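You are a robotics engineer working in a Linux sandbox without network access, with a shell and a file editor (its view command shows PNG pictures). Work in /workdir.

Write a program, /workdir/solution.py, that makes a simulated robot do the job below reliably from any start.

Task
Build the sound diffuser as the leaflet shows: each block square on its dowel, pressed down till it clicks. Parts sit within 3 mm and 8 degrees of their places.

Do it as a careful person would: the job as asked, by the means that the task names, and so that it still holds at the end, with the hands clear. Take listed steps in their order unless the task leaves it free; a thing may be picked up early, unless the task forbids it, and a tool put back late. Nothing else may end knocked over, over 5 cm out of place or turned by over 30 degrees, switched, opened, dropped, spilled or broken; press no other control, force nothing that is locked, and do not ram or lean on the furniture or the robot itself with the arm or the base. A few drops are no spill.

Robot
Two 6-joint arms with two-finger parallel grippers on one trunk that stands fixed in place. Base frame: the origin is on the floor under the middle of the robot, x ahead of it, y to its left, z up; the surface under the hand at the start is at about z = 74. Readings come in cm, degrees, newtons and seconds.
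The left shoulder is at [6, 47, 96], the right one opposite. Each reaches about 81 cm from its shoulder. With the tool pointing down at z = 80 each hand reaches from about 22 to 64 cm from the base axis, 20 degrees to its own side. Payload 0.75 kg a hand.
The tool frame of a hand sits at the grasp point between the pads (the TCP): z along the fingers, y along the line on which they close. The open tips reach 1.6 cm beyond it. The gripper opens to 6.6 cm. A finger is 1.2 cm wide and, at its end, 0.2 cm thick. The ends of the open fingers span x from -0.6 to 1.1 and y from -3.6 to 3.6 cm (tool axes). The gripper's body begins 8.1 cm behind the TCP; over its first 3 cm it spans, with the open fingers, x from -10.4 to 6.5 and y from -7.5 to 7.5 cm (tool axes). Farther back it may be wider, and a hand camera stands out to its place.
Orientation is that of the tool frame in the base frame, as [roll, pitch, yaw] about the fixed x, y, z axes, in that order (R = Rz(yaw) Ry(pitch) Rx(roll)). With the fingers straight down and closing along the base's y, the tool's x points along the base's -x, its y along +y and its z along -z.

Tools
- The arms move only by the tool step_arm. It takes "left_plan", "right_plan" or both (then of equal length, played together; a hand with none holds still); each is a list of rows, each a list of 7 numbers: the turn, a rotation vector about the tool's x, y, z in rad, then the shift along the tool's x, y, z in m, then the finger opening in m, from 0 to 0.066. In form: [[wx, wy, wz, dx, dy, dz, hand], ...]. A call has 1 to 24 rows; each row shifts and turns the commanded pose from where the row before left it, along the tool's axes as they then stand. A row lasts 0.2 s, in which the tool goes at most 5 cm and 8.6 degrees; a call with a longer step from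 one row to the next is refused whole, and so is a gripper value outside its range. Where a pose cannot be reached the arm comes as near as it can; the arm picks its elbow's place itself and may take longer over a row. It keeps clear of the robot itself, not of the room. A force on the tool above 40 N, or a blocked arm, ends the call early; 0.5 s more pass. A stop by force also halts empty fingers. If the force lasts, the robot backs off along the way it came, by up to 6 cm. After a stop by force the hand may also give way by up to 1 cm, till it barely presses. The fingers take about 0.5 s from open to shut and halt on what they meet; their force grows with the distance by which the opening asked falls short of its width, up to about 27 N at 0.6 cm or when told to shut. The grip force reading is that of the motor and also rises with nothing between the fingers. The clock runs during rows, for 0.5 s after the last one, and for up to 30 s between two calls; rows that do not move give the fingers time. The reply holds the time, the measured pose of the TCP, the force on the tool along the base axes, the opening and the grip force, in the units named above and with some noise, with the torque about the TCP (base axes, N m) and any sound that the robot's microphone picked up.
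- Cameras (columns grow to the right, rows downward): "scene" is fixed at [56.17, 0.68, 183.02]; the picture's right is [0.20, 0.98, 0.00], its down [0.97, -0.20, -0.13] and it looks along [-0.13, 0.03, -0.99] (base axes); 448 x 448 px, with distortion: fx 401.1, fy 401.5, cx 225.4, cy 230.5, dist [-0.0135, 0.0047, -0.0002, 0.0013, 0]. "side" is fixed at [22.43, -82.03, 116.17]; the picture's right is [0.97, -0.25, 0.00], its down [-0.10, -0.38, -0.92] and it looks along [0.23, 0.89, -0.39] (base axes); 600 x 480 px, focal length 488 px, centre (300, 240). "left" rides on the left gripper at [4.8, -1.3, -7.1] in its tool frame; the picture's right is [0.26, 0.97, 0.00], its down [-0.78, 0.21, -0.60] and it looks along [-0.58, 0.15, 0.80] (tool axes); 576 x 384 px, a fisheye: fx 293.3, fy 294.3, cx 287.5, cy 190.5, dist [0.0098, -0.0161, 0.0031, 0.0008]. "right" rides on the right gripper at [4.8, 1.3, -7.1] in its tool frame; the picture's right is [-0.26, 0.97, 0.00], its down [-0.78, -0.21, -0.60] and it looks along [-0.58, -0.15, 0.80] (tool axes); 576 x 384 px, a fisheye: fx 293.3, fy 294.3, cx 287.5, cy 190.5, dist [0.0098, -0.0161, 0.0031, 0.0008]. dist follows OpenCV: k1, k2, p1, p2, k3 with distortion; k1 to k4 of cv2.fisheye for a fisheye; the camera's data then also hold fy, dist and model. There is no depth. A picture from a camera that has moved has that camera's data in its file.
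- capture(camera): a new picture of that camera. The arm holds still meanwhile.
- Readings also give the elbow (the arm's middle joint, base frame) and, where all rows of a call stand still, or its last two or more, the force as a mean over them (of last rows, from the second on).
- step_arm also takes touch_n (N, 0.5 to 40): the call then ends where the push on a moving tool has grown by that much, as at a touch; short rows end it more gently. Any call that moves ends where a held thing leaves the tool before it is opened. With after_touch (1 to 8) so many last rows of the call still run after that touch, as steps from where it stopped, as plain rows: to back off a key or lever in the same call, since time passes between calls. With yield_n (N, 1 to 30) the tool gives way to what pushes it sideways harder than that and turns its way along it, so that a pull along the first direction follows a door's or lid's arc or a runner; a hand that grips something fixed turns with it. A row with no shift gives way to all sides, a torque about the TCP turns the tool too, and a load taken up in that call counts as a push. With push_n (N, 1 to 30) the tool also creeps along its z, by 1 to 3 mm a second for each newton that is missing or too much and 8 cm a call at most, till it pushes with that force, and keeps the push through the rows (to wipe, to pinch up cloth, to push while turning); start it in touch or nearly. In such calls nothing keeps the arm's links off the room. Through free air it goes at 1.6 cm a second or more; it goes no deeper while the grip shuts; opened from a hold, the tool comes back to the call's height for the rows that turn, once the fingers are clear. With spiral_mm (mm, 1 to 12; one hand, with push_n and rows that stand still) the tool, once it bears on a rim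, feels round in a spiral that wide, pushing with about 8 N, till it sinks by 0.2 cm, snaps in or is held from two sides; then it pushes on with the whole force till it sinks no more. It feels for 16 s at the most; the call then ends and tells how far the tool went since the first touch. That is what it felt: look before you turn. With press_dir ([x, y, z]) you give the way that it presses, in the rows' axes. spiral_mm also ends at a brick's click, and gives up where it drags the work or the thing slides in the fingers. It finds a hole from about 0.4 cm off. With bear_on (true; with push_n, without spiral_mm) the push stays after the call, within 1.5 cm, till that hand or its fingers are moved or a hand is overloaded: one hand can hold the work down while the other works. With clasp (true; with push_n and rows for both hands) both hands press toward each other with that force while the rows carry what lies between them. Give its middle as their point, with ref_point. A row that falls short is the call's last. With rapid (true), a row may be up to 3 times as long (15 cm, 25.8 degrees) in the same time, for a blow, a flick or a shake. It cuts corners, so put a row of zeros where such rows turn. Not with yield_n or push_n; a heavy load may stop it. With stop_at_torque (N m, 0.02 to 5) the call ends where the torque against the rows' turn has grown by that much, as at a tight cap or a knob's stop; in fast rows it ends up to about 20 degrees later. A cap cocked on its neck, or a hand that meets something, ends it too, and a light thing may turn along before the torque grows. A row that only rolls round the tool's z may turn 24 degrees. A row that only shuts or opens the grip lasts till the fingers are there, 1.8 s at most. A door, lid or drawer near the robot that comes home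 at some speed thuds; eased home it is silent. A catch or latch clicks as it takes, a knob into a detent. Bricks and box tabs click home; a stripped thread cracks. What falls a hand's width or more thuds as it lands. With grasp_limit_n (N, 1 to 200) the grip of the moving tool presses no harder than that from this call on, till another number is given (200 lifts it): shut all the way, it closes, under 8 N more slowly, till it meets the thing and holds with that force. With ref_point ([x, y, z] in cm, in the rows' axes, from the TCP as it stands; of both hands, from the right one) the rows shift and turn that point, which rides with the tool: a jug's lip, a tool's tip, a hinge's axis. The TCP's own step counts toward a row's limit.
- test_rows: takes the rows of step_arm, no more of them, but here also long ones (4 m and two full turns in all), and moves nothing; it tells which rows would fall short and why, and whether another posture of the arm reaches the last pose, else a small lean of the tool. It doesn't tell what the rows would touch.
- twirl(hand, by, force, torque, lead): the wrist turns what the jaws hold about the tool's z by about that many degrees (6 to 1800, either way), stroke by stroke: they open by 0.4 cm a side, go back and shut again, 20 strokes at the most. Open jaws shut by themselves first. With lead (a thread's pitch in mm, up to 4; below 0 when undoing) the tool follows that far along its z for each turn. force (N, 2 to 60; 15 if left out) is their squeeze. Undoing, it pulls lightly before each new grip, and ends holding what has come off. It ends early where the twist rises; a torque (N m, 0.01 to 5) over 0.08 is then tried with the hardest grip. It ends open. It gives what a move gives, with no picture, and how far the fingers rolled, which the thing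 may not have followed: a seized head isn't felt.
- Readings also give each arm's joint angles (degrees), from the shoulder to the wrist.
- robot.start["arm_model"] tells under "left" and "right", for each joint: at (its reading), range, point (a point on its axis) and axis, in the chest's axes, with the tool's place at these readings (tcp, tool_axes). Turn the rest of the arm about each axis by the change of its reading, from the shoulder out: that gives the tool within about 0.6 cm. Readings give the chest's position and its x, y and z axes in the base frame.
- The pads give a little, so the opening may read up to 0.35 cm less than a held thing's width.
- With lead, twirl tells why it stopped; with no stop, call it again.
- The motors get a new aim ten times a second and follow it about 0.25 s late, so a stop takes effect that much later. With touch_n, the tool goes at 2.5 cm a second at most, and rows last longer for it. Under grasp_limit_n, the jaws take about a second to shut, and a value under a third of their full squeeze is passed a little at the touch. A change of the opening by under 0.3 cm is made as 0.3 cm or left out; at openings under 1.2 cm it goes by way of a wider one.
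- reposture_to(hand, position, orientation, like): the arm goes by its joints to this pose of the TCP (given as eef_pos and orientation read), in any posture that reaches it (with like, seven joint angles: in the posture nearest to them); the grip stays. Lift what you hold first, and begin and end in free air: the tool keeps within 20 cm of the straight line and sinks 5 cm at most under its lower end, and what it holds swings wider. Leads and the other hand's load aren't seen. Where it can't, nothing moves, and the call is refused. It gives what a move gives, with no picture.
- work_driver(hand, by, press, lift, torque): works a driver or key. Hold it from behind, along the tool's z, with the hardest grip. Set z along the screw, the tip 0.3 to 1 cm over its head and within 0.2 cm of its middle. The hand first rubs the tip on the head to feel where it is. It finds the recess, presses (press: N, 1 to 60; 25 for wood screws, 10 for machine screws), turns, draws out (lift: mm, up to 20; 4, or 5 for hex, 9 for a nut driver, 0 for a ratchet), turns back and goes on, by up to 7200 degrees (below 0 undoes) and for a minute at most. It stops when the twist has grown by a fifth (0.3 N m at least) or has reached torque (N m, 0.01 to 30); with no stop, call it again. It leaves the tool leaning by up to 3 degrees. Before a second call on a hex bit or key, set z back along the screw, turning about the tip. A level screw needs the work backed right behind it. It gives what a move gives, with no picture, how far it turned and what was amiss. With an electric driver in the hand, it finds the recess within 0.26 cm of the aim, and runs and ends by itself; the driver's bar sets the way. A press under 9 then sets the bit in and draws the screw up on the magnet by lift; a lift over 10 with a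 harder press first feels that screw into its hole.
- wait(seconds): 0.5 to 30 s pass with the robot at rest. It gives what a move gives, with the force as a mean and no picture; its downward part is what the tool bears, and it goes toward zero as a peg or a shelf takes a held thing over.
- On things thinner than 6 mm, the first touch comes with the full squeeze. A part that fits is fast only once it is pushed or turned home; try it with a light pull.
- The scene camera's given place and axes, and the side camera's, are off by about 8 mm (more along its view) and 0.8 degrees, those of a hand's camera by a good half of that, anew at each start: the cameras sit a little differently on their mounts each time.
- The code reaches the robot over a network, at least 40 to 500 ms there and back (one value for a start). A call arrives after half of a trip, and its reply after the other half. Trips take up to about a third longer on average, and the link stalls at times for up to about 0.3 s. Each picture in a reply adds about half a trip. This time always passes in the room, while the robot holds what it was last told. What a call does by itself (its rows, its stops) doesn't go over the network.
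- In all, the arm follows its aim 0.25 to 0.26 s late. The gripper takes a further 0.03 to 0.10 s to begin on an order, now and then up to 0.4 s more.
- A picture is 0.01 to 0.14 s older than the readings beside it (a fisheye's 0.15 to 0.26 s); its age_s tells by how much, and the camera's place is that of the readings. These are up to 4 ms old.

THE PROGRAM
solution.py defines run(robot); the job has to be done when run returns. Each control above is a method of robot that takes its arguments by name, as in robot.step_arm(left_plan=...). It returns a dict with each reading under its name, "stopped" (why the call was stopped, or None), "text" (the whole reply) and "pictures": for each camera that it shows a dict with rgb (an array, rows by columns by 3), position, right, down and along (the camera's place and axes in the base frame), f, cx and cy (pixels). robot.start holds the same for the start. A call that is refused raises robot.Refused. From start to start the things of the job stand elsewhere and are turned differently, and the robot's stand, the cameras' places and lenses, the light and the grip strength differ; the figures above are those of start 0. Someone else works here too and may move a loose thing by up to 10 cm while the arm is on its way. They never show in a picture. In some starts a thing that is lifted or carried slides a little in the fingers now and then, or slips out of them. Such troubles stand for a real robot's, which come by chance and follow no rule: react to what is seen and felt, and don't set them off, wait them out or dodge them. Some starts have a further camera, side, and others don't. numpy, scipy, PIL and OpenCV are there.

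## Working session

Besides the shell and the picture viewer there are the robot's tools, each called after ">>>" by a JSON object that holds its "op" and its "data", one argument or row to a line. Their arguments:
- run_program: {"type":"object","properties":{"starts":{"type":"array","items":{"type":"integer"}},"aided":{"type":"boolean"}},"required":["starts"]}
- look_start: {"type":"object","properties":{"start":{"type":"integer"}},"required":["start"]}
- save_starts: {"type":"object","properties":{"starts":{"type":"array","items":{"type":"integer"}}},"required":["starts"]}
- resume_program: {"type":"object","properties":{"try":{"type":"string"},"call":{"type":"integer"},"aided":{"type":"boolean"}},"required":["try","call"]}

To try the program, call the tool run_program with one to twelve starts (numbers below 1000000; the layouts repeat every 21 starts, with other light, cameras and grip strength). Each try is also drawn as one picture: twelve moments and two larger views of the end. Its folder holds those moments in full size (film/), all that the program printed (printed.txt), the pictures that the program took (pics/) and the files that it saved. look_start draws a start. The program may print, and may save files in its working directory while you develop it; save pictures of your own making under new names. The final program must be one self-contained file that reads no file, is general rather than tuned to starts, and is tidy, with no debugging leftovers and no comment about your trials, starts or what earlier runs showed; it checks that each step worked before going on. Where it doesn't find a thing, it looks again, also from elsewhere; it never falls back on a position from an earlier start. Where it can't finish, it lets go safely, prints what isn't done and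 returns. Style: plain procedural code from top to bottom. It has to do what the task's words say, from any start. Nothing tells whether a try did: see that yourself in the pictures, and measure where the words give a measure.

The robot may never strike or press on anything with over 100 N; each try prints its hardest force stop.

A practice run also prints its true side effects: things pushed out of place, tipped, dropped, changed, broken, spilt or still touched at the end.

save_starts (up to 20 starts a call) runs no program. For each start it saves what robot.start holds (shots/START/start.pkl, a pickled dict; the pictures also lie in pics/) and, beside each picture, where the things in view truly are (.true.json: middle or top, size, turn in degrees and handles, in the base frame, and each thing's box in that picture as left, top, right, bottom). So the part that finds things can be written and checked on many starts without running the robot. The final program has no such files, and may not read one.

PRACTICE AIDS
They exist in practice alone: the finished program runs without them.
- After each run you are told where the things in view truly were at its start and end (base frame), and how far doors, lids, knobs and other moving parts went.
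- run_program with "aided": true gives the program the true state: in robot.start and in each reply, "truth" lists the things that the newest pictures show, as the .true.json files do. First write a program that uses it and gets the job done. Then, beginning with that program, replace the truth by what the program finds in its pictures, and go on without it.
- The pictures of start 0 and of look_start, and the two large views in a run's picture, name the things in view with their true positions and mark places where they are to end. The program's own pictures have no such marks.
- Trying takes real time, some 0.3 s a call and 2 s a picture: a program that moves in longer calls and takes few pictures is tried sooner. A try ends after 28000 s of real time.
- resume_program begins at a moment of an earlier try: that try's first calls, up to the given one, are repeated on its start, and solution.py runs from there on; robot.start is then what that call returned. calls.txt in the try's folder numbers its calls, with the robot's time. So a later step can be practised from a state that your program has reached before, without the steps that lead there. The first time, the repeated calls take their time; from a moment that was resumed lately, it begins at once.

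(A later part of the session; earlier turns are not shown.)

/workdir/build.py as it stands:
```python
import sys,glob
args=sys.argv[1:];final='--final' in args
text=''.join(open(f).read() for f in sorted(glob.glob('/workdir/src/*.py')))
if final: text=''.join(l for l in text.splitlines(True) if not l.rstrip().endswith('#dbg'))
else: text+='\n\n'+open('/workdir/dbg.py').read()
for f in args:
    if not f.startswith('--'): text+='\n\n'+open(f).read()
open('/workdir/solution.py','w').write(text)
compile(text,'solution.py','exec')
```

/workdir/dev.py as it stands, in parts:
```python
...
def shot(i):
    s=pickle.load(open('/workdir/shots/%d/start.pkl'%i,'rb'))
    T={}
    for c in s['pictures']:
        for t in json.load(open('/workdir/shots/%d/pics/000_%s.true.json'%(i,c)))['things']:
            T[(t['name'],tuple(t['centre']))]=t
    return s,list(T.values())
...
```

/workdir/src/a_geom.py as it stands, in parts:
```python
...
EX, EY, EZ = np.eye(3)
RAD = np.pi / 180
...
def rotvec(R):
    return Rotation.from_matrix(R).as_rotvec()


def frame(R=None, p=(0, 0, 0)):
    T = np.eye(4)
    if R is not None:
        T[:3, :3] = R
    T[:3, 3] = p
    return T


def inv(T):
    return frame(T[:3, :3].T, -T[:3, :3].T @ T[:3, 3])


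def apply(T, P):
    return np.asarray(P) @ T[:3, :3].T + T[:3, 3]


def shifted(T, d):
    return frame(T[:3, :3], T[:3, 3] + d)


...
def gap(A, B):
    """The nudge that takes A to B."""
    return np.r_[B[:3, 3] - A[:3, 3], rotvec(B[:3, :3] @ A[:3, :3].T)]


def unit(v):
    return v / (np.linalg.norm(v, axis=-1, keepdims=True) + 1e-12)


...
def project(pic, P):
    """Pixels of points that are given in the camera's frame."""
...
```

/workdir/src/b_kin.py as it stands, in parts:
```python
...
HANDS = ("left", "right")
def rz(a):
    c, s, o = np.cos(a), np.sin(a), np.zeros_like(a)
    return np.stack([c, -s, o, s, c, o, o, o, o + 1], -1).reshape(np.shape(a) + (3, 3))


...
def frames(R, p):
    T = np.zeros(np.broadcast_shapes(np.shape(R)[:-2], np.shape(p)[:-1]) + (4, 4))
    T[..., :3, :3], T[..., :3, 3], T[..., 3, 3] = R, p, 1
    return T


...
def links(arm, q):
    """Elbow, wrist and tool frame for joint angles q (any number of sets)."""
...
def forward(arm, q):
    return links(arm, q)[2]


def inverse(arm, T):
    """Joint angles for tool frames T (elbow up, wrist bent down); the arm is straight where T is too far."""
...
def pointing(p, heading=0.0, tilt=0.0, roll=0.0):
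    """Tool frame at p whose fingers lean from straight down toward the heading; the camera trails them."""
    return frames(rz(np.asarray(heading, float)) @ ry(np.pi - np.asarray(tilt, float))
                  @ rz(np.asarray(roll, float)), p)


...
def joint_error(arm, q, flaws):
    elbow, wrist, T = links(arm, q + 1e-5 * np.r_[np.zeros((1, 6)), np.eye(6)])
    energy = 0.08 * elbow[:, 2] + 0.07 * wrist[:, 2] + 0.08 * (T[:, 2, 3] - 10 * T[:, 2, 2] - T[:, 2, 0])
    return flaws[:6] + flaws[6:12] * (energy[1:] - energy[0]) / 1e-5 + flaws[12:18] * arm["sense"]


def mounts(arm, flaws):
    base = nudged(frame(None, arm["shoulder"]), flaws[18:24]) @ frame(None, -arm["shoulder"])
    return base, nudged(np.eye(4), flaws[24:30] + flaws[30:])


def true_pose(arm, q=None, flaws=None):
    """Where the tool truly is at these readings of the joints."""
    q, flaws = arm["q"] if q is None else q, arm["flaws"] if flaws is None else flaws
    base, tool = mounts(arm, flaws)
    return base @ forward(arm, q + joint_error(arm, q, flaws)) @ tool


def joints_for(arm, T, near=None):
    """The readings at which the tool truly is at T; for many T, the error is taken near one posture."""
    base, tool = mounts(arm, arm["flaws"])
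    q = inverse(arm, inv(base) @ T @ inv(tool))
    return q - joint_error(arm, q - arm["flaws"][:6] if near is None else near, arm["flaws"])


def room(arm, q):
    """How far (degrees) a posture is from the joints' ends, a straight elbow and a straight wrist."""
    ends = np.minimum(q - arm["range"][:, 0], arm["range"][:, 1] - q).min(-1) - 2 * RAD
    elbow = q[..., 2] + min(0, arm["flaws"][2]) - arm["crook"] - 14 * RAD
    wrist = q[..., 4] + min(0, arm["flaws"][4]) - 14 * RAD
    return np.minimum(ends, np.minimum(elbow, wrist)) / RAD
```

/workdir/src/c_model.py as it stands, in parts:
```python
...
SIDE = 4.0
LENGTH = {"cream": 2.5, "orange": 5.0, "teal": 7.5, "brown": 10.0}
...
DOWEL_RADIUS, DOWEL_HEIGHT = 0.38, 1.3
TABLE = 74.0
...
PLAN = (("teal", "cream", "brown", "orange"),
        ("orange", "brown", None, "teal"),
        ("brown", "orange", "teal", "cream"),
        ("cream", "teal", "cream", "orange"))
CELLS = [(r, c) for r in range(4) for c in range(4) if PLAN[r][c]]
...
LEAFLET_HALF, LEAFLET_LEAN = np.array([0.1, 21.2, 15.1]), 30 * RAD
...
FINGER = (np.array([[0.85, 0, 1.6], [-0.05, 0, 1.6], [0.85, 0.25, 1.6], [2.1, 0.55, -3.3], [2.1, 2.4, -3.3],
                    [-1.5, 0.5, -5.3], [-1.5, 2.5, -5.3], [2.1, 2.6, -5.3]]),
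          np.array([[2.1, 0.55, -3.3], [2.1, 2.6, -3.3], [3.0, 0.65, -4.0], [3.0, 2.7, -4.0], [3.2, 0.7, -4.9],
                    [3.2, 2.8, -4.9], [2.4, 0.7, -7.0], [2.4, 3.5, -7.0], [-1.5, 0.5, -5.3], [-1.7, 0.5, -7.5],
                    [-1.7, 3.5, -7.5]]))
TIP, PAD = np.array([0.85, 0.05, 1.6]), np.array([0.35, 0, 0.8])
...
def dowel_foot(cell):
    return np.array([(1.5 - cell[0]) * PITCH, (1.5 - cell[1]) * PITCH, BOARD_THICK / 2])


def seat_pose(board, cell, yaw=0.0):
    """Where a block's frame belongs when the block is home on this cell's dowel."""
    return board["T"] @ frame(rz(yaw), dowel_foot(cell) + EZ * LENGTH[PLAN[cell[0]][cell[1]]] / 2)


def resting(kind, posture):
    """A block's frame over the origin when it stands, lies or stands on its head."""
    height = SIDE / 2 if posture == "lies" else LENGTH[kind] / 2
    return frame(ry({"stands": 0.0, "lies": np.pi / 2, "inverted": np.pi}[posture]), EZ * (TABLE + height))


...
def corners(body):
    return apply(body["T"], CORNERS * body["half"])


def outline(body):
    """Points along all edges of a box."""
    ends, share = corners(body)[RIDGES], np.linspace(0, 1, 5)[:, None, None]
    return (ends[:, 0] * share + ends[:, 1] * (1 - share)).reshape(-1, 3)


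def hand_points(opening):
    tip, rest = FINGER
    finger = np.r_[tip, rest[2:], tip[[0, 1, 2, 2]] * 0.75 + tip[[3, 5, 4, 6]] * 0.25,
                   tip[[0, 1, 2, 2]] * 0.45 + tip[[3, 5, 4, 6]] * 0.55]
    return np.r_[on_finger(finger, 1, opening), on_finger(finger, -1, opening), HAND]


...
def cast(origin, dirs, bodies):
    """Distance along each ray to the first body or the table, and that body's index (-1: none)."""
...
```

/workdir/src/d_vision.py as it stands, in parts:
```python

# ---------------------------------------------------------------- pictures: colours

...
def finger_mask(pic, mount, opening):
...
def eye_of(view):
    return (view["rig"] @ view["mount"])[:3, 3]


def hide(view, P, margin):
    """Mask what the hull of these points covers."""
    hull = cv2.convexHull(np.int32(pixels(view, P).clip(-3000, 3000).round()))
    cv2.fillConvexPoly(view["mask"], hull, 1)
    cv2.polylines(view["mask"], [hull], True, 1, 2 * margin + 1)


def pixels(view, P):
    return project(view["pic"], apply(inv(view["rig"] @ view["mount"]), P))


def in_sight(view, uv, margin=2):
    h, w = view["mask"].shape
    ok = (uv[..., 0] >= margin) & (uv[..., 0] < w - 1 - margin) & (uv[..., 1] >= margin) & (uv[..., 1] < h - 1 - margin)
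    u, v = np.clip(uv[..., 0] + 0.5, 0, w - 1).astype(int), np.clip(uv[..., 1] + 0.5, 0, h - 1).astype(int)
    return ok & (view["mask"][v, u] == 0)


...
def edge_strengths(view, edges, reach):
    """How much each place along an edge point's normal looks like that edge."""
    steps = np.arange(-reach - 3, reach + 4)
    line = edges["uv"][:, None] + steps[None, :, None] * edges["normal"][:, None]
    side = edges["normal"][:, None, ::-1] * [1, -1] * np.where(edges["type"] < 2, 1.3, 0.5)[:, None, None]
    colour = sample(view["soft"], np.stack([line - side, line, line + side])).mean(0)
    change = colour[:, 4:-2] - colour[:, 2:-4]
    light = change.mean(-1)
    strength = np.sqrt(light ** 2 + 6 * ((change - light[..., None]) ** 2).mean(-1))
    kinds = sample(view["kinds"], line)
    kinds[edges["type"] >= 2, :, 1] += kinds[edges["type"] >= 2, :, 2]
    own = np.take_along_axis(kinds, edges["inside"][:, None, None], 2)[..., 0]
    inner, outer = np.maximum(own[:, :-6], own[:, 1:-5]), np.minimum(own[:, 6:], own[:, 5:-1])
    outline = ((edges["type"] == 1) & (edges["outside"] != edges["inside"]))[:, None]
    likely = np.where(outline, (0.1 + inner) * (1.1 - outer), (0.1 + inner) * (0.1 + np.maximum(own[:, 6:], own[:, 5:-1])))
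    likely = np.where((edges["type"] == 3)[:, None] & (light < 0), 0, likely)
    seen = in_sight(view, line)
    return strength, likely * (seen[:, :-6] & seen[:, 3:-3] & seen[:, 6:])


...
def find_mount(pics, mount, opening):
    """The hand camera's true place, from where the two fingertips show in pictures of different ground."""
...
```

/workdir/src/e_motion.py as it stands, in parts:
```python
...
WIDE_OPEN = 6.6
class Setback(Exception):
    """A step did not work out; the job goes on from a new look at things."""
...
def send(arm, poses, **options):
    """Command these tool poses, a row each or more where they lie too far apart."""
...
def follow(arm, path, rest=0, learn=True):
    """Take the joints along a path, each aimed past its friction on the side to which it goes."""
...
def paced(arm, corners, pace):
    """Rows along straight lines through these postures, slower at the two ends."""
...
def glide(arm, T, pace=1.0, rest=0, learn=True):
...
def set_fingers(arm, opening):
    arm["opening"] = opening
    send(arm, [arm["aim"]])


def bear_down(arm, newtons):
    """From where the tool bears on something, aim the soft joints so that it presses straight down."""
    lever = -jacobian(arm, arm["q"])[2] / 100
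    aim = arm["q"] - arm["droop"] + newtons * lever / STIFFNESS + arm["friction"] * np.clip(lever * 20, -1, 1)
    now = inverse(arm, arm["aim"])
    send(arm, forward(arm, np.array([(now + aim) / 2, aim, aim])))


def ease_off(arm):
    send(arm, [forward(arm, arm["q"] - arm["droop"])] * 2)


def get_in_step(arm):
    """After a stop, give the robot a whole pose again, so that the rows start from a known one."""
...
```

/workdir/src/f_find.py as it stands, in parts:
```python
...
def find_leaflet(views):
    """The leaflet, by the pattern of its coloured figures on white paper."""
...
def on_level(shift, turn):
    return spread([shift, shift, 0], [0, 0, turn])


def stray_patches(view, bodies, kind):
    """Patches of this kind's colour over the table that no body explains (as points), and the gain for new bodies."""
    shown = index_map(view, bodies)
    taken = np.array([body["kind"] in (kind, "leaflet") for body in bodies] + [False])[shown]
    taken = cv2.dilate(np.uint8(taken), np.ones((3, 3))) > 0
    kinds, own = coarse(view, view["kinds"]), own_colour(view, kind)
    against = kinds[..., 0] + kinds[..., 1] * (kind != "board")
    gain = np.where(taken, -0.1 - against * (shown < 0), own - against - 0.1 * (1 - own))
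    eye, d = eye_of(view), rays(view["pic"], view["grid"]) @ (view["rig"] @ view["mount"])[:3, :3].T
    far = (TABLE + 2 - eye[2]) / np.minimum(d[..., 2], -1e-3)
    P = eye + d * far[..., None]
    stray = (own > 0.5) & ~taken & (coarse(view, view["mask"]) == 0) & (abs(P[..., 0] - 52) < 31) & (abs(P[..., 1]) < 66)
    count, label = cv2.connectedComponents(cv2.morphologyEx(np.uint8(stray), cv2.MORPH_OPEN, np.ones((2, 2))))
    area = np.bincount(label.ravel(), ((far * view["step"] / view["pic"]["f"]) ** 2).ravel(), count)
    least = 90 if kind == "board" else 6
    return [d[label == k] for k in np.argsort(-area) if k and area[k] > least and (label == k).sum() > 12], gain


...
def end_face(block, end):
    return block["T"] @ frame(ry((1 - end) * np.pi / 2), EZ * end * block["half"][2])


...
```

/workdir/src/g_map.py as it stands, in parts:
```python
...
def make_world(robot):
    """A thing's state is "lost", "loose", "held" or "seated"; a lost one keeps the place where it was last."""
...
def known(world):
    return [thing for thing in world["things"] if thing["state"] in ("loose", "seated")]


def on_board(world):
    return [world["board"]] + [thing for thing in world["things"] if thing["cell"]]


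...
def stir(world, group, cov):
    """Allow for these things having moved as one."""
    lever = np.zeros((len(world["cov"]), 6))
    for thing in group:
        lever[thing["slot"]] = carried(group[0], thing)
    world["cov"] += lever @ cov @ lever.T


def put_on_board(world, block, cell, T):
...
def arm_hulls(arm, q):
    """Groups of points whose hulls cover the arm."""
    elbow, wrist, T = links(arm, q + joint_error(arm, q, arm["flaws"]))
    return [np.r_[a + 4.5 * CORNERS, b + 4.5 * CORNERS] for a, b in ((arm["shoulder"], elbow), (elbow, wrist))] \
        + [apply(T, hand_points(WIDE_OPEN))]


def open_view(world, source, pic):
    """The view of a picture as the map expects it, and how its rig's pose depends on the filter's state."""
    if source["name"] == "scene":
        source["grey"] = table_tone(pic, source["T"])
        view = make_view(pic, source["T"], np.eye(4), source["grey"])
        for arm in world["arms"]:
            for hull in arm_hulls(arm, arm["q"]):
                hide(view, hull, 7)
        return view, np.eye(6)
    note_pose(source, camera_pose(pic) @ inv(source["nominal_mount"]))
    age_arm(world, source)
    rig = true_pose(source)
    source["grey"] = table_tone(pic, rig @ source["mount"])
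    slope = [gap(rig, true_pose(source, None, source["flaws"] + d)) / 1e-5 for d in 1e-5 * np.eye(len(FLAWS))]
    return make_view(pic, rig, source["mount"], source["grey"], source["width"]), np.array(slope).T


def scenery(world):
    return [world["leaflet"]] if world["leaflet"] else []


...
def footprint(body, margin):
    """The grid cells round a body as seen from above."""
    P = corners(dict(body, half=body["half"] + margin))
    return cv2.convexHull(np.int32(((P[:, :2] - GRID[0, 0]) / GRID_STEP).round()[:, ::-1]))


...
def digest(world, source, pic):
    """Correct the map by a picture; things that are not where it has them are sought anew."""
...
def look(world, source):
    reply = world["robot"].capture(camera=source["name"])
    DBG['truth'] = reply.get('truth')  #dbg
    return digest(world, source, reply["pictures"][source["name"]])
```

```bash
cd /workdir; python3 - <<'EOF'
s=open('src/d_vision.py').read()
s=s.replace('''    kinds[edges["type"] >= 2, :, 1] += kinds[edges["type"] >= 2, :, 2]
''','''    kinds[..., 1] += kinds[..., 2] * np.where(edges["outside"] == 2, 0, 0.8)[:, None]
''')
open('src/d_vision.py','w').write(s)
s=open('src/f_find.py').read()
s=s.replace('''    taken = np.array([body["kind"] in (kind, "leaflet") for body in bodies] + [False])[shown]
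''','''    alike = (kind, "leaflet", "board") if kind == "cream" else (kind, "leaflet")
    taken = np.array([body["kind"] in alike for body in bodies] + [False])[shown]
''')
open('src/f_find.py','w').write(s)
EOF
cat > src/h_plan.py <<'EOF'


# ---------------------------------------------------------------- planning: obstacles, ways, grips

OPEN, SHUT = 5.6, 2.6
CLUTTER_HEIGHT, PLATFORM = 6.5, (19.0, 83.5)
LEANS = [s * a for a in (0, 12, 24, 35, 45, 55, 65, 77, 90, 115, 130, 145, 180) for s in (1, -1)][1:-1]
QUARTERS = frames(rz(np.arange(4) * np.pi / 2), np.zeros(3))


def heights(world, margin, without=None):
    """The top of the obstacles over each grid cell; they are grown by the margin, loose ones by more."""
    X, Y = np.moveaxis((GRID - world["leaflet"]["foot"][:2, 3]) @ world["leaflet"]["foot"][:2, :2], -1, 0)
    beside = abs(Y) - LEAFLET_HALF[1]
    clutter = np.uint8((world["ground"] <= 0) & (GRID[..., 0] > 30) & ((X < -3) | (beside > 3)))
    clutter = cv2.morphologyEx(clutter, cv2.MORPH_OPEN, np.ones((5, 5)))
    clutter = cv2.dilate(clutter, np.ones((2 * int(margin / GRID_STEP) + 3,) * 2))
    H = np.where(GRID[..., 0] < PLATFORM[0] + margin, PLATFORM[1], TABLE + CLUTTER_HEIGHT * clutter)
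    sheet = np.clip((X + margin + 0.8) / np.tan(LEAFLET_LEAN), 0, 2 * LEAFLET_HALF[2] * np.cos(LEAFLET_LEAN) + 1)
    H = np.maximum(H, TABLE + sheet * (beside < margin + 0.8))
    H[GRID[..., 0] > world["leaflet"]["foot"][0, 3] + 18 - margin] = 200
    boxes = [(t, margin + (0 if t["cell"] or t is world["board"] else 0.35)) for t in world["things"]
             if t["T"] is not None and t["state"] != "held" and t is not without]
    if world["board"]["T"] is not None:
        half = np.array([DOWEL_RADIUS, DOWEL_RADIUS, DOWEL_HEIGHT])
        boxes += [({"T": world["board"]["T"] @ frame(None, dowel_foot(c)), "half": half}, margin + 0.1) for c in CELLS]
    for box, grown in boxes:
        H = np.maximum(H, cv2.fillConvexPoly(np.zeros(H.shape), footprint(box, grown), corners(box)[:, 2].max()))
    return H.astype(np.float32)


def clearances(maps, T, points):
    """For each map of heights and tool pose, how far the lowest of the tool's points is above it."""
    T, points = T.astype(np.float32), points.astype(np.float32)
    P = T[..., :3, :3] @ points.T + T[..., :3, 3:]
    i, j = (np.clip(((P[..., k, :] - np.float32(GRID[0, 0, k])) / GRID_STEP + 0.5).astype(np.int32), 0, GRID.shape[k] - 1)
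            for k in (0, 1))
    height = P[..., 2, :] - np.float32(0.6) * (points[:, 2] < -6)
    return [(height - H[i, j]).min(-1) for H in maps]


def carried_points(arm):
    points = hand_points(max(arm["opening"], arm["width"]))
    return np.r_[points, outline(dict(arm["held"], T=arm["held"]["hold"]))] if arm["held"] else points


def raised(T, height):
    return frames(T[..., :3, :3], T[..., :3, 3] + np.asarray(height)[..., None] * EZ)


def other_arm(world, arm):
    return world["arms"][1 - HANDS.index(arm["name"])]


def travel(world, arm, T, rest=1):
    """Take the tool to the true pose T by the shortest way that stays well above everything."""
    rng, here, goal = world["rng"], true_pose(arm), joints_for(arm, T)
    maps, points = [heights(world, 0.1), heights(world, 2.2)], carried_points(arm)
    base, tool = mounts(arm, arm["flaws"])
    error = joint_error(arm, (arm["q"] + goal) / 2, arm["flaws"])
    other = links(other_arm(world, arm), other_arm(world, arm)["q"])
    other = np.array([other[1], other[2][:3, 3] - 8 * other[2][:3, 2]])
    share = np.linspace(0, 1, 10)[1:, None]
    tries = np.c_[rng.uniform(0, 14, (60, 2)), rng.normal(size=(60, 6)) * 0.06 - np.outer(rng.uniform(0, 0.25, 60), np.eye(6)[1])]
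    tries[0] = 0
    for k in range(8):
        first, last = joints_for(arm, raised(here, tries[:, 0]), arm["q"]), joints_for(arm, raised(T, tries[:, 1]), goal)
        ways = np.stack(np.broadcast_arrays(arm["q"], first, (first + last) / 2 + tries[:, 2:], last, goal), 1)
        q = (ways[:, :-1, None] * (1 - share) + ways[:, 1:, None] * share).reshape(len(ways), -1, 6)
        drift = np.linspace(1, 0, q.shape[1])[:, None] * (joint_error(arm, arm["q"], arm["flaws"]) - error) \
            + np.linspace(0, 1, q.shape[1])[:, None] * (joint_error(arm, goal, arm["flaws"]) - error)
        poses = base @ forward(arm, q + error + drift) @ tool
        tight, wide = clearances(maps, poses, points)
        steps = np.linalg.norm(np.diff(poses[..., :3, 3], axis=1), axis=-1) + 8 * np.abs(np.diff(q, axis=1)).max(-1)
        body = poses[..., :3, 3] - 10 * poses[..., :3, 2]
        apart = np.linalg.norm(body[..., None, :] - other, axis=-1).min(-1)
        fault = np.maximum(-tight, 0).max(1) + np.maximum(min(0, room(arm, ways[0, ::4]).min()) - room(arm, q) - 1, 0).max(1) \
            + np.maximum(min(22, apart[0, 0] - 1) - apart, 0).max(1)
        risk = (np.clip(2 - wide[:, 1:], 0, 4) * steps).sum(1)
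        order = np.argsort(steps.sum(1) + 2 * risk + 300 * np.minimum(fault, 0.2) + 20 * fault)
        if k >= 2 and fault[order[0]] == 0:
            break
        tries = np.r_[tries[order[:4]], np.repeat(tries[order[:4]], 12, 0)
                      + rng.normal(size=(48, 8)) * np.r_[2.5, 2.5, np.full(6, 0.05 if fault[order[0]] == 0 else 0.15)]]
        tries[:, :2] = tries[:, :2].clip(0, 22)
    say('      travel', arm['name'], T[:3, 3], 'k', k, 'len %.0f risk %.1f fault %.2f' % (steps[order[0]].sum(), risk[order[0]], fault[order[0]]), 'goal', goal / RAD)  #dbg
    if fault[order[0]] > 0.25:
        raise Setback("no free way for the %s arm" % arm["name"])
    follow(arm, paced(arm, ways[order[0]], 3.0), rest)


def pose_costs(world, arm, T, maps, lift, leeway=0.0, opening=OPEN):
    """How awkward each tool pose is; infinite if it or the way up from it is blocked or out of reach."""
    cost, tilt = np.full(T.shape[:-2], np.inf), np.arccos(np.clip(-T[..., 2, 2], -1, 1)) / RAD
    wrist = T[..., :3, 3] - arm["hand"] * T[..., :3, 2] - arm["shoulder"]
    near = (tilt < 66 + 8 * leeway) & (np.linalg.norm(wrist, axis=-1) < arm["upper"] + arm["fore"] + 2) \
        & (np.hypot(wrist[..., 0], wrist[..., 1]) > 24)
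    U = T[near]
    q = joints_for(arm, np.stack([U, raised(U, np.full(len(U), lift))]), np.array([0.6, 0.6, 1.3, 0, 1, 0]))
    spare = np.where(abs(q[0] - q[1]).max(-1) < 35 * RAD, room(arm, q).min(0), -99) + 3 * leeway
    tight, roomy = clearances(maps, U[spare > 0], hand_points(opening))
    value = np.where(spare > 0, 0.6 * (tilt[near] / 45) ** 3 + 1.5 * np.clip(1 - spare / 10, 0, 1) ** 2, np.inf)
    value[spare > 0] += np.where(tight > 0.3 - 0.25 * leeway, 1.5 * (roomy < 0.2), np.inf)
    cost[near] = value
    return cost


def grips_for(kind):
    """Tool frames in a block's frame, each in four quarter turns, and how much each grip is disliked."""
    places = sorted({max(LENGTH[kind] / 2 - depth, 0) for depth in (1.05, 2.2, 9)})
    lean, place = np.array([(a, p) for a in LEANS for p in places if abs(a) <= 90 or p == 0]).T
    grips = pointing(place[:, None, None] * EZ, np.arange(4) * np.pi / 2, lean[:, None] * RAD) @ frame(None, -PAD)
    return grips, 0.012 * place * LENGTH[kind]


def free_spots(world, H, radius):
    room_round = cv2.distanceTransform(np.uint8((H < TABLE + 0.1) & (world["ground"] > 0)), cv2.DIST_L2, 5) * GRID_STEP
    usable = (room_round > radius + 1.2) & (abs(GRID[..., 0] - 46) < 15) & (abs(GRID[..., 1]) < 42)
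    spots, worth = GRID[::4, ::4][usable[::4, ::4]], np.minimum(room_round[::4, ::4][usable[::4, ::4]] - radius, 5)
    chosen = []
    for k in np.argsort(-worth + 0.05 * abs(spots[:, 1]) + world["rng"].uniform(0, 1.5, len(spots))):
        if len(chosen) < 22 and all(np.hypot(*(spots[k] - spot)) > 6.5 for spot in chosen):
            chosen.append(spots[k])
    return chosen


def neighbours(world, cell):
    """The seated blocks round a cell: the step to each (along the board's x and y) and its length."""
    return [((cell[0] - t["cell"][0], cell[1] - t["cell"][1]), LENGTH[t["kind"]]) for t in on_board(world)[1:]
            if max(abs(cell[0] - t["cell"][0]), abs(cell[1] - t["cell"][1])) == 1]


def entry_height(world, cell):
    return max([DOWEL_HEIGHT] + [length for _, length in neighbours(world, cell)]) + 1.2


def station_costs(world, arm, cell, stations, grips, maps, leeway):
    """Costs of the grips (in four quarter turns) at the cell's seat, which is the first station, and at the others."""
    T = stations[:, None, None] @ grips
    seat = pose_costs(world, arm, T[:1], maps, entry_height(world, cell) + 0.5, leeway)
    camera_up = np.clip(T[:1, ..., 2, 0], 0, 1)
    return np.r_[2 * seat + 1.5 * camera_up, pose_costs(world, arm, T[1:], maps, 4.5, leeway)]


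def make_plan(world, cell, leeway=0.0):
    """Stations for the cell's block (its seat and places on the table for gripping it anew), and the cost of
    the rest of the job from each station and from each grip of each arm."""
    kind = PLAN[cell[0]][cell[1]]
    maps, (grips, dislike) = [heights(world, 0.15), heights(world, 1.0)], grips_for(kind)
    stations = [seat_pose(world["board"], cell)]
    for posture, yaws, radius in (("stands", 3, SIDE / np.sqrt(2)), ("lies", 12, np.hypot(SIDE, LENGTH[kind]) / 2)):
        stations += [frame(rz(np.pi / 6 * k + start), np.r_[spot, 0]) @ resting(kind, posture)
                     for spot in free_spots(world, maps[0], radius) for start in [world["rng"].uniform(0, 1)] for k in range(yaws)]
    stations = np.array(stations)
    cost = np.stack([station_costs(world, arm, cell, stations, grips, maps, leeway).min(-1) for arm in world["arms"]], 1)
    value = np.r_[0, np.full(len(stations) - 1, np.inf)]
    for _ in range(4):
        onward = (cost + value[:, None, None]).min(0) + dislike
        value[1:] = 4 + (cost[1:] + onward).min((1, 2))
    return {"stations": stations, "value": value, "onward": onward, "grips": grips, "maps": maps}


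def choose_grip(world, plan, block, leeway):
    """The cheapest way to take a block: its cost, the arm and the grip."""
    maps = [heights(world, 0.15, block), heights(world, 1.0, block)]
    cost = np.array([pose_costs(world, arm, block["T"] @ plan["grips"], maps, 4.5, leeway, OPEN - 0.7 * leeway)
                     for arm in world["arms"]]) + plan["onward"][..., None]
    hand, grip, turn = np.unravel_index(cost.argmin(), cost.shape)
    return cost.min(), world["arms"][hand], plan["grips"][grip, turn]


def choose_station(world, arm, cell):
    """Where the held block goes next: its pose there, and whether that is its seat."""
    for leeway in (0.0, 1.0):
        plan = make_plan(world, cell, leeway)
        grips = (QUARTERS @ inv(arm["held"]["hold"]))[None]
        cost = station_costs(world, arm, cell, plan["stations"], grips, plan["maps"], leeway + 0.6)[:, 0]
        cost += np.minimum(plan["value"], 50)[:, None]
        station, turn = np.unravel_index(cost.argmin(), cost.shape)
        say('    station', station, plan['stations'][station][:3, 3], 'cost %.1f' % cost.min(), 'seat', cost[0])  #dbg
        if cost.min() < 50 or leeway and np.isfinite(cost.min()):
            return plan["stations"][station] @ QUARTERS[turn], station == 0
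    raise Setback("no place for the held block")


def choose_viewpoint(world, points, normals):
    """The arm and tool pose from which the camera sees most of these points, each from the side of its normal."""
    rng, best = world["rng"], (0.0, None, None)
    maps, bodies = [heights(world, 2.2)], known(world) + scenery(world)
    for arm in world["arms"]:
        aim = rng.integers(len(points), size=1500)
        p = points[aim] + rng.normal(size=(1500, 3)) * [9, 9, 0] + 7 * normals[aim] * [1, 1, 0]
        p[:, 2] = rng.uniform(TABLE + 8, TABLE + 22, 1500)
        outward = np.arctan2(*(p - arm["shoulder"]).T[1::-1])
        T = pointing(p, outward + rng.normal(size=1500) * 0.8, rng.uniform(0, 0.9, 1500), rng.uniform(-np.pi, np.pi, 1500))
        T = T[(room(arm, joints_for(arm, T, arm["q"])) > 6) & (clearances(maps, T, hand_points(WIDE_OPEN))[0] > 2.5)
              & (p[:, 0] > 24)]
        cams = T @ arm["mount"]
        way = cams[:, None, :3, 3] - points
        pic = world["robot"].start["pictures"][arm["name"]]
        mask = cv2.dilate(finger_mask(pic, arm["mount"], max(arm["width"], OPEN)), np.ones((51, 51)))
        worth = in_sight({"mask": mask}, project(pic, -way @ cams[:, :3, :3]), 35) \
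            * np.clip(30 * (way * normals).sum(-1) / (way ** 2).sum(-1) - 0.25, 0, 1)
        for k in np.argsort(-worth.sum(1))[:25]:
            eye = cams[k, :3, 3]
            free = cast(eye, unit(points - eye), bodies)[0] > np.linalg.norm(way[k], axis=1) - 0.3
            score = (worth[k] * free).sum() * (1 if arm is world.get("busy") else 0.8)
            if score > best[0]:
                best = (score, arm, T[k])
    if best[1] is None:
        raise Setback("no place to look from")
    return best[1:]
EOF
cat > src/i_job.py <<'EOF'


# ---------------------------------------------------------------- looking round

def park_pose(world, arm):
    """A place beside the work at which the arm hides least of the table from the scene camera."""
    side, pic = np.sign(arm["shoulder"][1]), world["robot"].start["pictures"]["scene"]
    table = np.stack(np.meshgrid(np.arange(28, 70, 3), np.arange(-36, 48, 3), [TABLE]), -1).reshape(-1, 3)
    poses = [pointing([x, y * side, 105], heading * side * RAD) for x, y, heading in ((26, 50, 0), (19, 27, -57), (16, 68, 64))]
    hidden = []
    for T in poses:
        view = {"pic": pic, "rig": world["scene"]["T"], "mount": np.eye(4), "mask": np.zeros(pic["rgb"].shape[:2], np.uint8)}
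        for hull in arm_hulls(arm, inverse(arm, T)):
            hide(view, hull, 3)
        hidden.append(1 - in_sight(view, pixels(view, table)).mean() + 0.03 * len(hidden))
    return poses[np.argmin(hidden)]


def park(world):
    if world["busy"]:
        travel(world, world["busy"], world["busy"]["park"], 0)
        world["busy"] = None


def employ(world, arm):
    """Only one arm at a time is over the table."""
    if world["busy"] is not arm:
        park(world)
    world["busy"] = arm


def swing(arm, T):
    """A move high over the near part of the table, where nothing stands that tall."""
    follow(arm, paced(arm, [arm["q"], joints_for(arm, T)], 4.0), 1)


def first_survey(world):
    """Find the things, and each arm's and camera's errors, from the scene camera and a tour of each hand."""
    robot, views = world["robot"], []
    for arm in world["arms"]:
        arm["park"] = park_pose(world, arm)
        swing(arm, arm["park"])
    look(world, world["scene"])
    for arm in world["arms"]:
        side, shots = np.sign(arm["shoulder"][1]), []
        for x, y, heading in ((38, 38, -60), (44, 20, -70), (36, 6, -10), (35, 20, 35)):
            swing(arm, pointing([x, y * side, TABLE + 20], heading * side * RAD))
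            shots.append((robot.capture(camera=arm["name"])["pictures"][arm["name"]], arm["q"], arm["sense"]))
        arm["mount"] = find_mount([shot[0] for shot in shots], arm["nominal_mount"], WIDE_OPEN)
        for pic, arm["q"], arm["sense"] in shots:
            arm["way"] = 1.0
            views.append(digest(world, arm, pic)["view"])
        swing(arm, arm["park"])
    world["leaflet"] = find_leaflet(views + [look(world, world["scene"])["view"]])


def look_at(world, points, normals):
    arm, T = choose_viewpoint(world, np.array(points), np.array(normals))
    employ(world, arm)
    travel(world, arm, T)
    return look(world, arm)


def lost(world):
    return [thing for thing in world["things"] if thing["state"] == "lost"]


def seek(world):
    """Look for the lost things: with the scene camera, then with the hands, first where they were last."""
    say('  SEEK', [t['kind'] for t in lost(world)])  #dbg
    park(world)
    look(world, world["scene"])
    table = np.stack(np.meshgrid(np.arange(28, 76, 4), np.arange(-44, 58, 4), [TABLE + 2]), -1).reshape(-1, 3)
    for k in range(8):
        if not lost(world) or not len(table):
            break
        last = [thing["T"][:3, 3] for thing in lost(world) if thing["T"] is not None]
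        points = table[np.linalg.norm(table - last[k % len(last)], axis=1) < 13] if last and k < 3 else []
        points = points if len(points) else table
        view = look_at(world, points, np.tile(EZ, (len(points), 1)))["view"]
        table = table[~in_sight(view, pixels(view, table), 30) | (np.linalg.norm(table - eye_of(view), axis=1) > 38)]
    for thing in lost(world):
        thing["sought"] = True


def make_sure_of_board(world):
    """The bare cell tells which way round the board lies."""
    board = world["board"]
    for _ in range(4):
        if board["state"] == "lost":
            raise Setback("the board is not found")
        if len(on_board(world)) > 1 or board["bare"][0] - board["bare"][1:].max() > 3:
            return
        look_at(world, [apply(board["T"], dowel_foot((r, c)) + EZ) for r in (1, 2) for c in (1, 2)], [EZ] * 4)


def make_sure_of_holes(world, kind):
    """Look at the ends of the loose blocks of a kind till it is clear where their holes are."""
    for _ in range(5):
        unsure = [t for t in known(world) if t["kind"] == kind and not t["cell"] and t["hole"] < 0.9]
        if not unsure:
            return
        faces = [end_face(block, end) for block in unsure for end in (-1, 1)]
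        faces = [face for face in faces if face[2, 2] > -0.5]
        say('  holes', [(t['T'][:3, 3], t['hole']) for t in unsure])  #dbg
        look_at(world, [face[:3, 3] for face in faces], [face[:3, 2] for face in faces])


# ---------------------------------------------------------------- taking, turning and seating blocks

def tips_above(block_top, T):
    """How far the tool must rise from T for its fingertips to clear a block's top."""
    return max(block_top - (T[2, 3] - 1.7), 0) + 1.5


def pick(world, arm, block, grip, opening):
    employ(world, arm)
    arm["opening"], planned = opening, block["T"]
    above = tips_above(corners(block)[:, 2].max(), block["T"] @ grip)
    travel(world, arm, raised(block["T"] @ grip, above))
    for _ in range(3):
        stir(world, [block], on_level(0.25, 4))
        result = look(world, arm)
        moved = gap(planned, block["T"])
        if block["state"] != "loose" or block["hole"] < 0.5 or np.linalg.norm(moved[:3]) > 2.5 or np.linalg.norm(moved[3:]) > 0.4:
            raise Setback("the %s block is not as it was" % block["kind"])
        miss = gap(true_pose(arm), raised(block["T"] @ grip, above))
        say('    hover miss', deg(miss), 'moved', deg(moved), block['number'] in result['right'])  #dbg
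        if np.linalg.norm(miss[:2]) < 0.5 and np.linalg.norm(miss[3:]) < 4 * RAD:
            break
        glide(arm, raised(block["T"] @ grip, above), 1.0, 1)
    glide(arm, block["T"] @ grip, 1.0)
    if gap(true_pose(arm), block["T"] @ grip)[2] < -0.7:
        raise Setback("the fingers met something")
    say('    grip miss', deg(gap(true_pose(arm), block['T'] @ grip)), arm['force'])  #dbg
    set_fingers(arm, SHUT)
    send(arm, [arm["aim"]])
    if abs(arm["width"] - SIDE + 0.1) > 0.45:
        raise Setback("the fingers did not close on the block")
    block.update(state="held", hold=inv(true_pose(arm)) @ block["T"], seen=True)
    arm["held"] = block
    glide(arm, raised(true_pose(arm), 3.0), 1.0, 1)
    look_with_block(world, arm)


def look_with_block(world, arm):
    before = arm["held"]["hold"]  #dbg
    result = look(world, arm)
    say('    hold change', deg(gap(before, arm['held']['hold'])), arm['held']['seen'], result['view']['held'][:3], 'width', arm['width'])  #dbg
    if arm["width"] < SIDE - 0.7:
        raise Setback("the block has slipped out")
    return result


def held_pose(arm):
    return true_pose(arm) @ arm["held"]["hold"]


def bring(arm, T, pace=0.7, rest=0, learn=True):
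    glide(arm, T @ inv(arm["held"]["hold"]), pace, rest, learn)


def let_go(arm, top):
    set_fingers(arm, OPEN)
    arm["held"] = None
    glide(arm, raised(true_pose(arm), tips_above(top, true_pose(arm))), 1.0, 1, False)


def set_down(world, arm, T):
    block = arm["held"]
    travel(world, arm, raised(T, 2.0) @ inv(block["hold"]))
    look_with_block(world, arm)
    if clearances([heights(world, 0.2)], T, outline(dict(block, T=np.eye(4))) * [1, 1, 1])[0] < -0.7:
        raise Setback("the place is not free any more")
    bring(arm, raised(T, 0.5))
    bring(arm, raised(T, -0.05), 0.4, 0, False)
    say('    set down miss', deg(gap(held_pose(arm), T)), arm['force'])  #dbg
    put(world, block, shifted(T, (held_pose(arm) - T)[:3, 3] * [1, 1, 0]), on_level(0.3, 4))
    let_go(arm, corners(block)[:, 2].max())
    look(world, arm)


def foot_miss(arm, seat):
    """From the seat to where the held block's lower end is."""
    foot = -EZ * arm["held"]["half"][2]
    return apply(held_pose(arm), foot) - apply(seat, foot)


def line_up(world, arm, cell, yaw, offset):
    """Hold the block at an offset from its seat, as exactly as the camera and the joints allow."""
    for looks in range(4):
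        for _ in range(3):
            seat = seat_pose(world["board"], cell, yaw)
            miss = foot_miss(arm, seat) - offset
            if np.linalg.norm(miss[:2]) < 0.07 and abs(miss[2]) < 0.25 and np.linalg.norm(gap(held_pose(arm), seat)[3:]) < 1.0 * RAD:
                break
            bring(arm, shifted(seat, offset), 0.7, 1)
        look_with_block(world, arm)
        if world["board"]["state"] == "lost" or np.linalg.norm(seat_pose(world["board"], cell)[:3, 3] - seat[:3, 3]) > 2:
            raise Setback("the board has moved")
        seen = foot_miss(arm, seat_pose(world["board"], cell, yaw)) - offset
        say('    line up', offset, 'read', miss * 10, 'seen', seen * 10, 'turn', deg(gap(held_pose(arm), seat))[3:], arm['force'])  #dbg
        if np.linalg.norm(seen[:2]) < 0.09 + 0.02 * looks and seen[2] > -0.35:
            return


def lower_onto_dowel(world, arm, cell, yaw):
    """Take the block down past each neighbour's top and onto the dowel; tells whether it went."""
    sides = [(step, length) for step, length in neighbours(world, cell) if 0 in step]
    for level in sorted({length for _, length in sides} | {DOWEL_HEIGHT}, reverse=True):
        away = -sum(np.r_[step, 0] for step, length in sides if length == level) * np.ones(3)
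        for attempt in range(4):
            aside = world["board"]["T"][:3, :3] @ (0.08 * away + (attempt > 1) * world["rng"].normal(size=3) * [0.07, 0.07, 0])
            line_up(world, arm, cell, yaw, aside + EZ * (level + 0.5))
            seat = seat_pose(world["board"], cell, yaw)
            bring(arm, shifted(seat, aside + EZ * (level - 0.7)), 0.4, 0, False)
            say('    level', level, 'foot', foot_miss(arm, seat) * 10, arm['force'])  #dbg
            if foot_miss(arm, seat)[2] < level - 0.35:
                break
            bring(arm, shifted(seat, aside + EZ * (level + 0.6)), 0.7, 1, False)
        else:
            return False
    return True


def press(arm, forces):
    """Press straight down, harder and harder, till there is a click."""
    for newtons in forces:
        if arm["clicks"]:
            break
        bear_down(arm, newtons)
        say('    press', newtons, 'z %.2f' % true_pose(arm)[2, 3], arm['force'], arm['clicks'])  #dbg
    ease_off(arm)


def seat_block(world, arm, cell, T):
    block, board = arm["held"], world["board"]
    yaw = np.round(rotvec(board["T"][:3, :3].T @ T[:3, :3])[2] / (np.pi / 2)) * np.pi / 2
    entry = entry_height(world, cell)
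    travel(world, arm, raised(T, entry) @ inv(block["hold"]))
    look_with_block(world, arm)
    if board["state"] == "lost" or np.linalg.norm(seat_pose(board, cell)[:3, 3] - T[:3, 3]) > 2:
        raise Setback("the board has moved")
    bring(arm, raised(seat_pose(board, cell, yaw), entry - 0.5), 0.7, 1)
    arm["clicks"] = 0
    if not lower_onto_dowel(world, arm, cell, yaw):
        raise Setback("the block does not go onto its dowel")
    bring(arm, raised(seat_pose(board, cell, yaw), -0.1), 0.4, 0, False)
    press(arm, (8, 14, 20))
    if not arm["clicks"]:
        send(arm, [arm["aim"]])
        look_with_block(world, arm)
        say('    no click', foot_miss(arm, seat_pose(board, cell, yaw)) * 10)  #dbg
        if foot_miss(arm, seat_pose(board, cell, yaw))[2] > 0.9:
            raise Setback("the block does not go onto its dowel")
    put_on_board(world, block, cell, seat_pose(board, cell, yaw))
    block["home"] = arm["clicks"] > 0
    let_go(arm, corners(block)[:, 2].max())
    stir(world, on_board(world), on_level(0.1, 0.7))
    look(world, arm)


def press_home(world, block):
    """Press a block that is on its dowel down with the shut fingertips."""
    top = apply(block["T"], EZ * block["half"][2])
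    heading, tilt, roll = np.meshgrid(np.arange(24) * np.pi / 12, np.arange(0, 56, 9) * RAD, [0, np.pi])
    T = pointing(top, heading.ravel(), tilt.ravel(), roll.ravel())
    tips = np.array([[FINGER[0][0, 0], 0, TIP[2]], [FINGER[0][1, 0], 0, TIP[2]]])
    T[:, :3, 3] -= T[:, :3, :3] @ tips.mean(0) - np.outer(abs(T[:, 2, 0]) * (tips[0, 0] - tips[1, 0]) / 2, EZ)
    maps = [heights(world, 0.15, block), heights(world, 1.0, block)]
    cost = np.array([pose_costs(world, arm, T, maps, 2.0, 0.5, 0.0) + 0.2 * (arm is not world["busy"]) for arm in world["arms"]])
    if not np.isfinite(cost.min()):
        raise Setback("no way to press the block")
    hand, k = np.unravel_index(cost.argmin(), cost.shape)
    arm, touch = world["arms"][hand], inv(block["T"]) @ T[k]
    employ(world, arm)
    arm["opening"] = OPEN
    travel(world, arm, raised(T[k], 2.2))
    look(world, arm)
    if block["state"] != "seated":
        raise Setback("the board has moved")
    set_fingers(arm, 0.0)
    glide(arm, raised(block["T"] @ touch, 1.2), 0.7)
    glide(arm, raised(block["T"] @ touch, -0.1), 0.4, 0, False)
    arm["clicks"], block["pressed"] = 0, block.get("pressed", 0) + 1
    try:
        press(arm, (12, 20, 26, 31, 35))
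    finally:
        block["home"] = arm["clicks"] > 0
    glide(arm, raised(true_pose(arm), 2.5), 1.0, 0, False)
    set_fingers(arm, OPEN)


# ---------------------------------------------------------------- the job

def next_cell(world):
    """The leaflet's order, lowest blocks first; among equals the cell that is hardest to reach."""
    taken = [thing["cell"] for thing in world["things"]]
    return min((cell for cell in CELLS if cell not in taken), default=None, key=lambda cell: (
        LENGTH[PLAN[cell[0]][cell[1]]],
        -min(np.linalg.norm(seat_pose(world["board"], cell)[:3, 3] - arm["shoulder"]) for arm in world["arms"])))


def fetch(world, cell):
    """Take up the block that gets to this cell most easily."""
    kind = PLAN[cell[0]][cell[1]]
    make_sure_of_holes(world, kind)
    blocks = [t for t in known(world) if t["kind"] == kind and not t["cell"] and t["hole"] >= 0.5]
    for leeway in (0.0, 0.0, 1.0) if blocks else ():
        plan = make_plan(world, cell, leeway)
        (cost, arm, grip), block = min(((choose_grip(world, plan, b, leeway), b) for b in blocks), key=lambda e: e[0][0])
        say('  FETCH', cell, kind, block['T'][:3, 3], block['T'][:3, 2], 'cost %.1f' % cost, arm['name'], 'grip', grip[:3, 3], grip[:3, 2], grip[:3, 0], 'clock', DBG.get('clock'))  #dbg
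        if np.isfinite(cost):
            return pick(world, arm, block, grip, OPEN - 0.7 * leeway)
    for thing in lost(world):
        thing["sought"] = False
    raise Setback("no %s block can be taken" % kind)


def next_step(world):
    """Do the next piece of the job; tells whether any was left."""
    arm = world["busy"]
    if arm and arm["held"] and world["board"]["state"] != "lost":
        cell = next_cell(world)
        T, is_seat = choose_station(world, arm, cell)
        seat_block(world, arm, cell, T) if is_seat else set_down(world, arm, T)
        return True
    look(world, world["scene"])
    if any(not thing.get("sought") for thing in lost(world)) or world["board"]["state"] == "lost":
        seek(world)
    make_sure_of_board(world)
    unclicked = [block for block in on_board(world)[1:] if not block["home"] and block.get("pressed", 0) < 2]
    if unclicked:
        press_home(world, unclicked[0])
    elif next_cell(world) is None:
        return False
    elif not (arm and arm["held"]):
        fetch(world, next_cell(world))
    return True


def recover(world):
    """After a setback: note a lost block, free the fingers and draw the hand up."""
    arm = world["busy"]
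    if arm is None:
        return
    if not arm["in_step"]:
        get_in_step(arm)
    if arm["held"] and arm["width"] < SIDE - 0.7:
        arm["held"].update(state="lost", T=frame(None, np.r_[true_pose(arm)[:2, 3], TABLE + 2]), hole=0.0, sought=False)
        arm["held"] = None
    if not arm["held"]:
        set_fingers(arm, OPEN)
    maps, here = [heights(world, 1.0)], true_pose(arm)
    lifts = np.arange(0.0, 13.0)
    poses = raised(here, lifts)
    usable = room(arm, joints_for(arm, poses, arm["q"])) > -3
    clear = clearances(maps, poses, carried_points(arm))[0] > 1.5
    lift = lifts[usable & clear][0] if (usable & clear).any() else lifts[usable].max(initial=0)
    if lift:
        glide(arm, raised(here, lift), 1.0, 0, False)


def run(robot):
    world = make_world(robot)
    world["busy"], setbacks = None, 0
    DBG['world'] = world  #dbg
    first_survey(world)
    for _ in range(200):
        try:
            if setbacks % 1:
                setbacks += 0.5
                recover(world)
            if setbacks > 20 or not next_step(world):
                break
        except (Setback, robot.Refused) as trouble:
            say('SETBACK', trouble)  #dbg
            setbacks = int(setbacks) + 0.5
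    park(world)
    look(world, world["scene"])
    print("seated", sum(bool(t.get("home")) for t in world["things"]), "setbacks", setbacks, "clock", DBG["clock"], "looks", DBG.get("n"))
EOF
cat > dbg.py <<'EOF'
import pickle, time, os
np.set_printoptions(precision=2,suppress=True,linewidth=250,legacy='1.25')
DBG={'out':None,'log':[],'t0':time.time(),'n':0}
def say(*a):
    if DBG['out'] is None: DBG['out']=open('out.txt','w')
    print(' '.join(str(x) for x in a).replace('array',''),file=DBG['out']);DBG['out'].flush()
def dump(**k):
    with open('log.pkl','ab') as f: pickle.dump(k,f)
def deg(g): return np.r_[g[:3]*10,g[3:]/RAD].round(1)
def report(world,source,result):
    view=result['view'];n=DBG['n'];DBG['n']+=1;s=1.5
    im=cv2.resize(view['pic']['rgb'][...,::-1],None,fx=s,fy=s,interpolation=cv2.INTER_CUBIC)
    for k in cv2.findContours(view['mask'],cv2.RETR_LIST,cv2.CHAIN_APPROX_NONE)[0]: cv2.polylines(im,[np.int32((k+.5)*s)],True,(255,120,0),1)
    for e,col in ((view.get('edges'),(0,255,0)),(view.get('held',[None]*4)[3],(255,255,0))):
        if e:
            for uv,g,ok in zip(*e): cv2.circle(im,tuple(np.int32(((uv+.5)*s-.5)*16)),18,col if ok else (0,0,255),-1,cv2.LINE_AA,4)
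    cv2.putText(im,str(n),(5,20),0,.7,(255,255,255),2);cv2.imwrite('k%03d.jpg'%n,im,[1,85])
    t=view.get('tally');msg=''
    if t: msg='sup %d/%d'%(t[1][:,1].sum(),t[1][:,0].sum())
    say('      [%d] %s known %d right %d vague %s wrong %s %s'%(n,source['name'],len(known(world)),len(result['right']),result['vague'],result['wrong'],msg))
    cp=lambda d:{k:v for k,v in d.items() if k!='robot'}
    dump(what='look',n=n,source=source['name'],rig=view['rig'],mount=view['mount'],truth=DBG.get('truth'),things=[cp(t) for t in world['things']],arm=cp(source),leaflet=world['leaflet'])
EOF
python3 build.py
```

```text
(no output)
```

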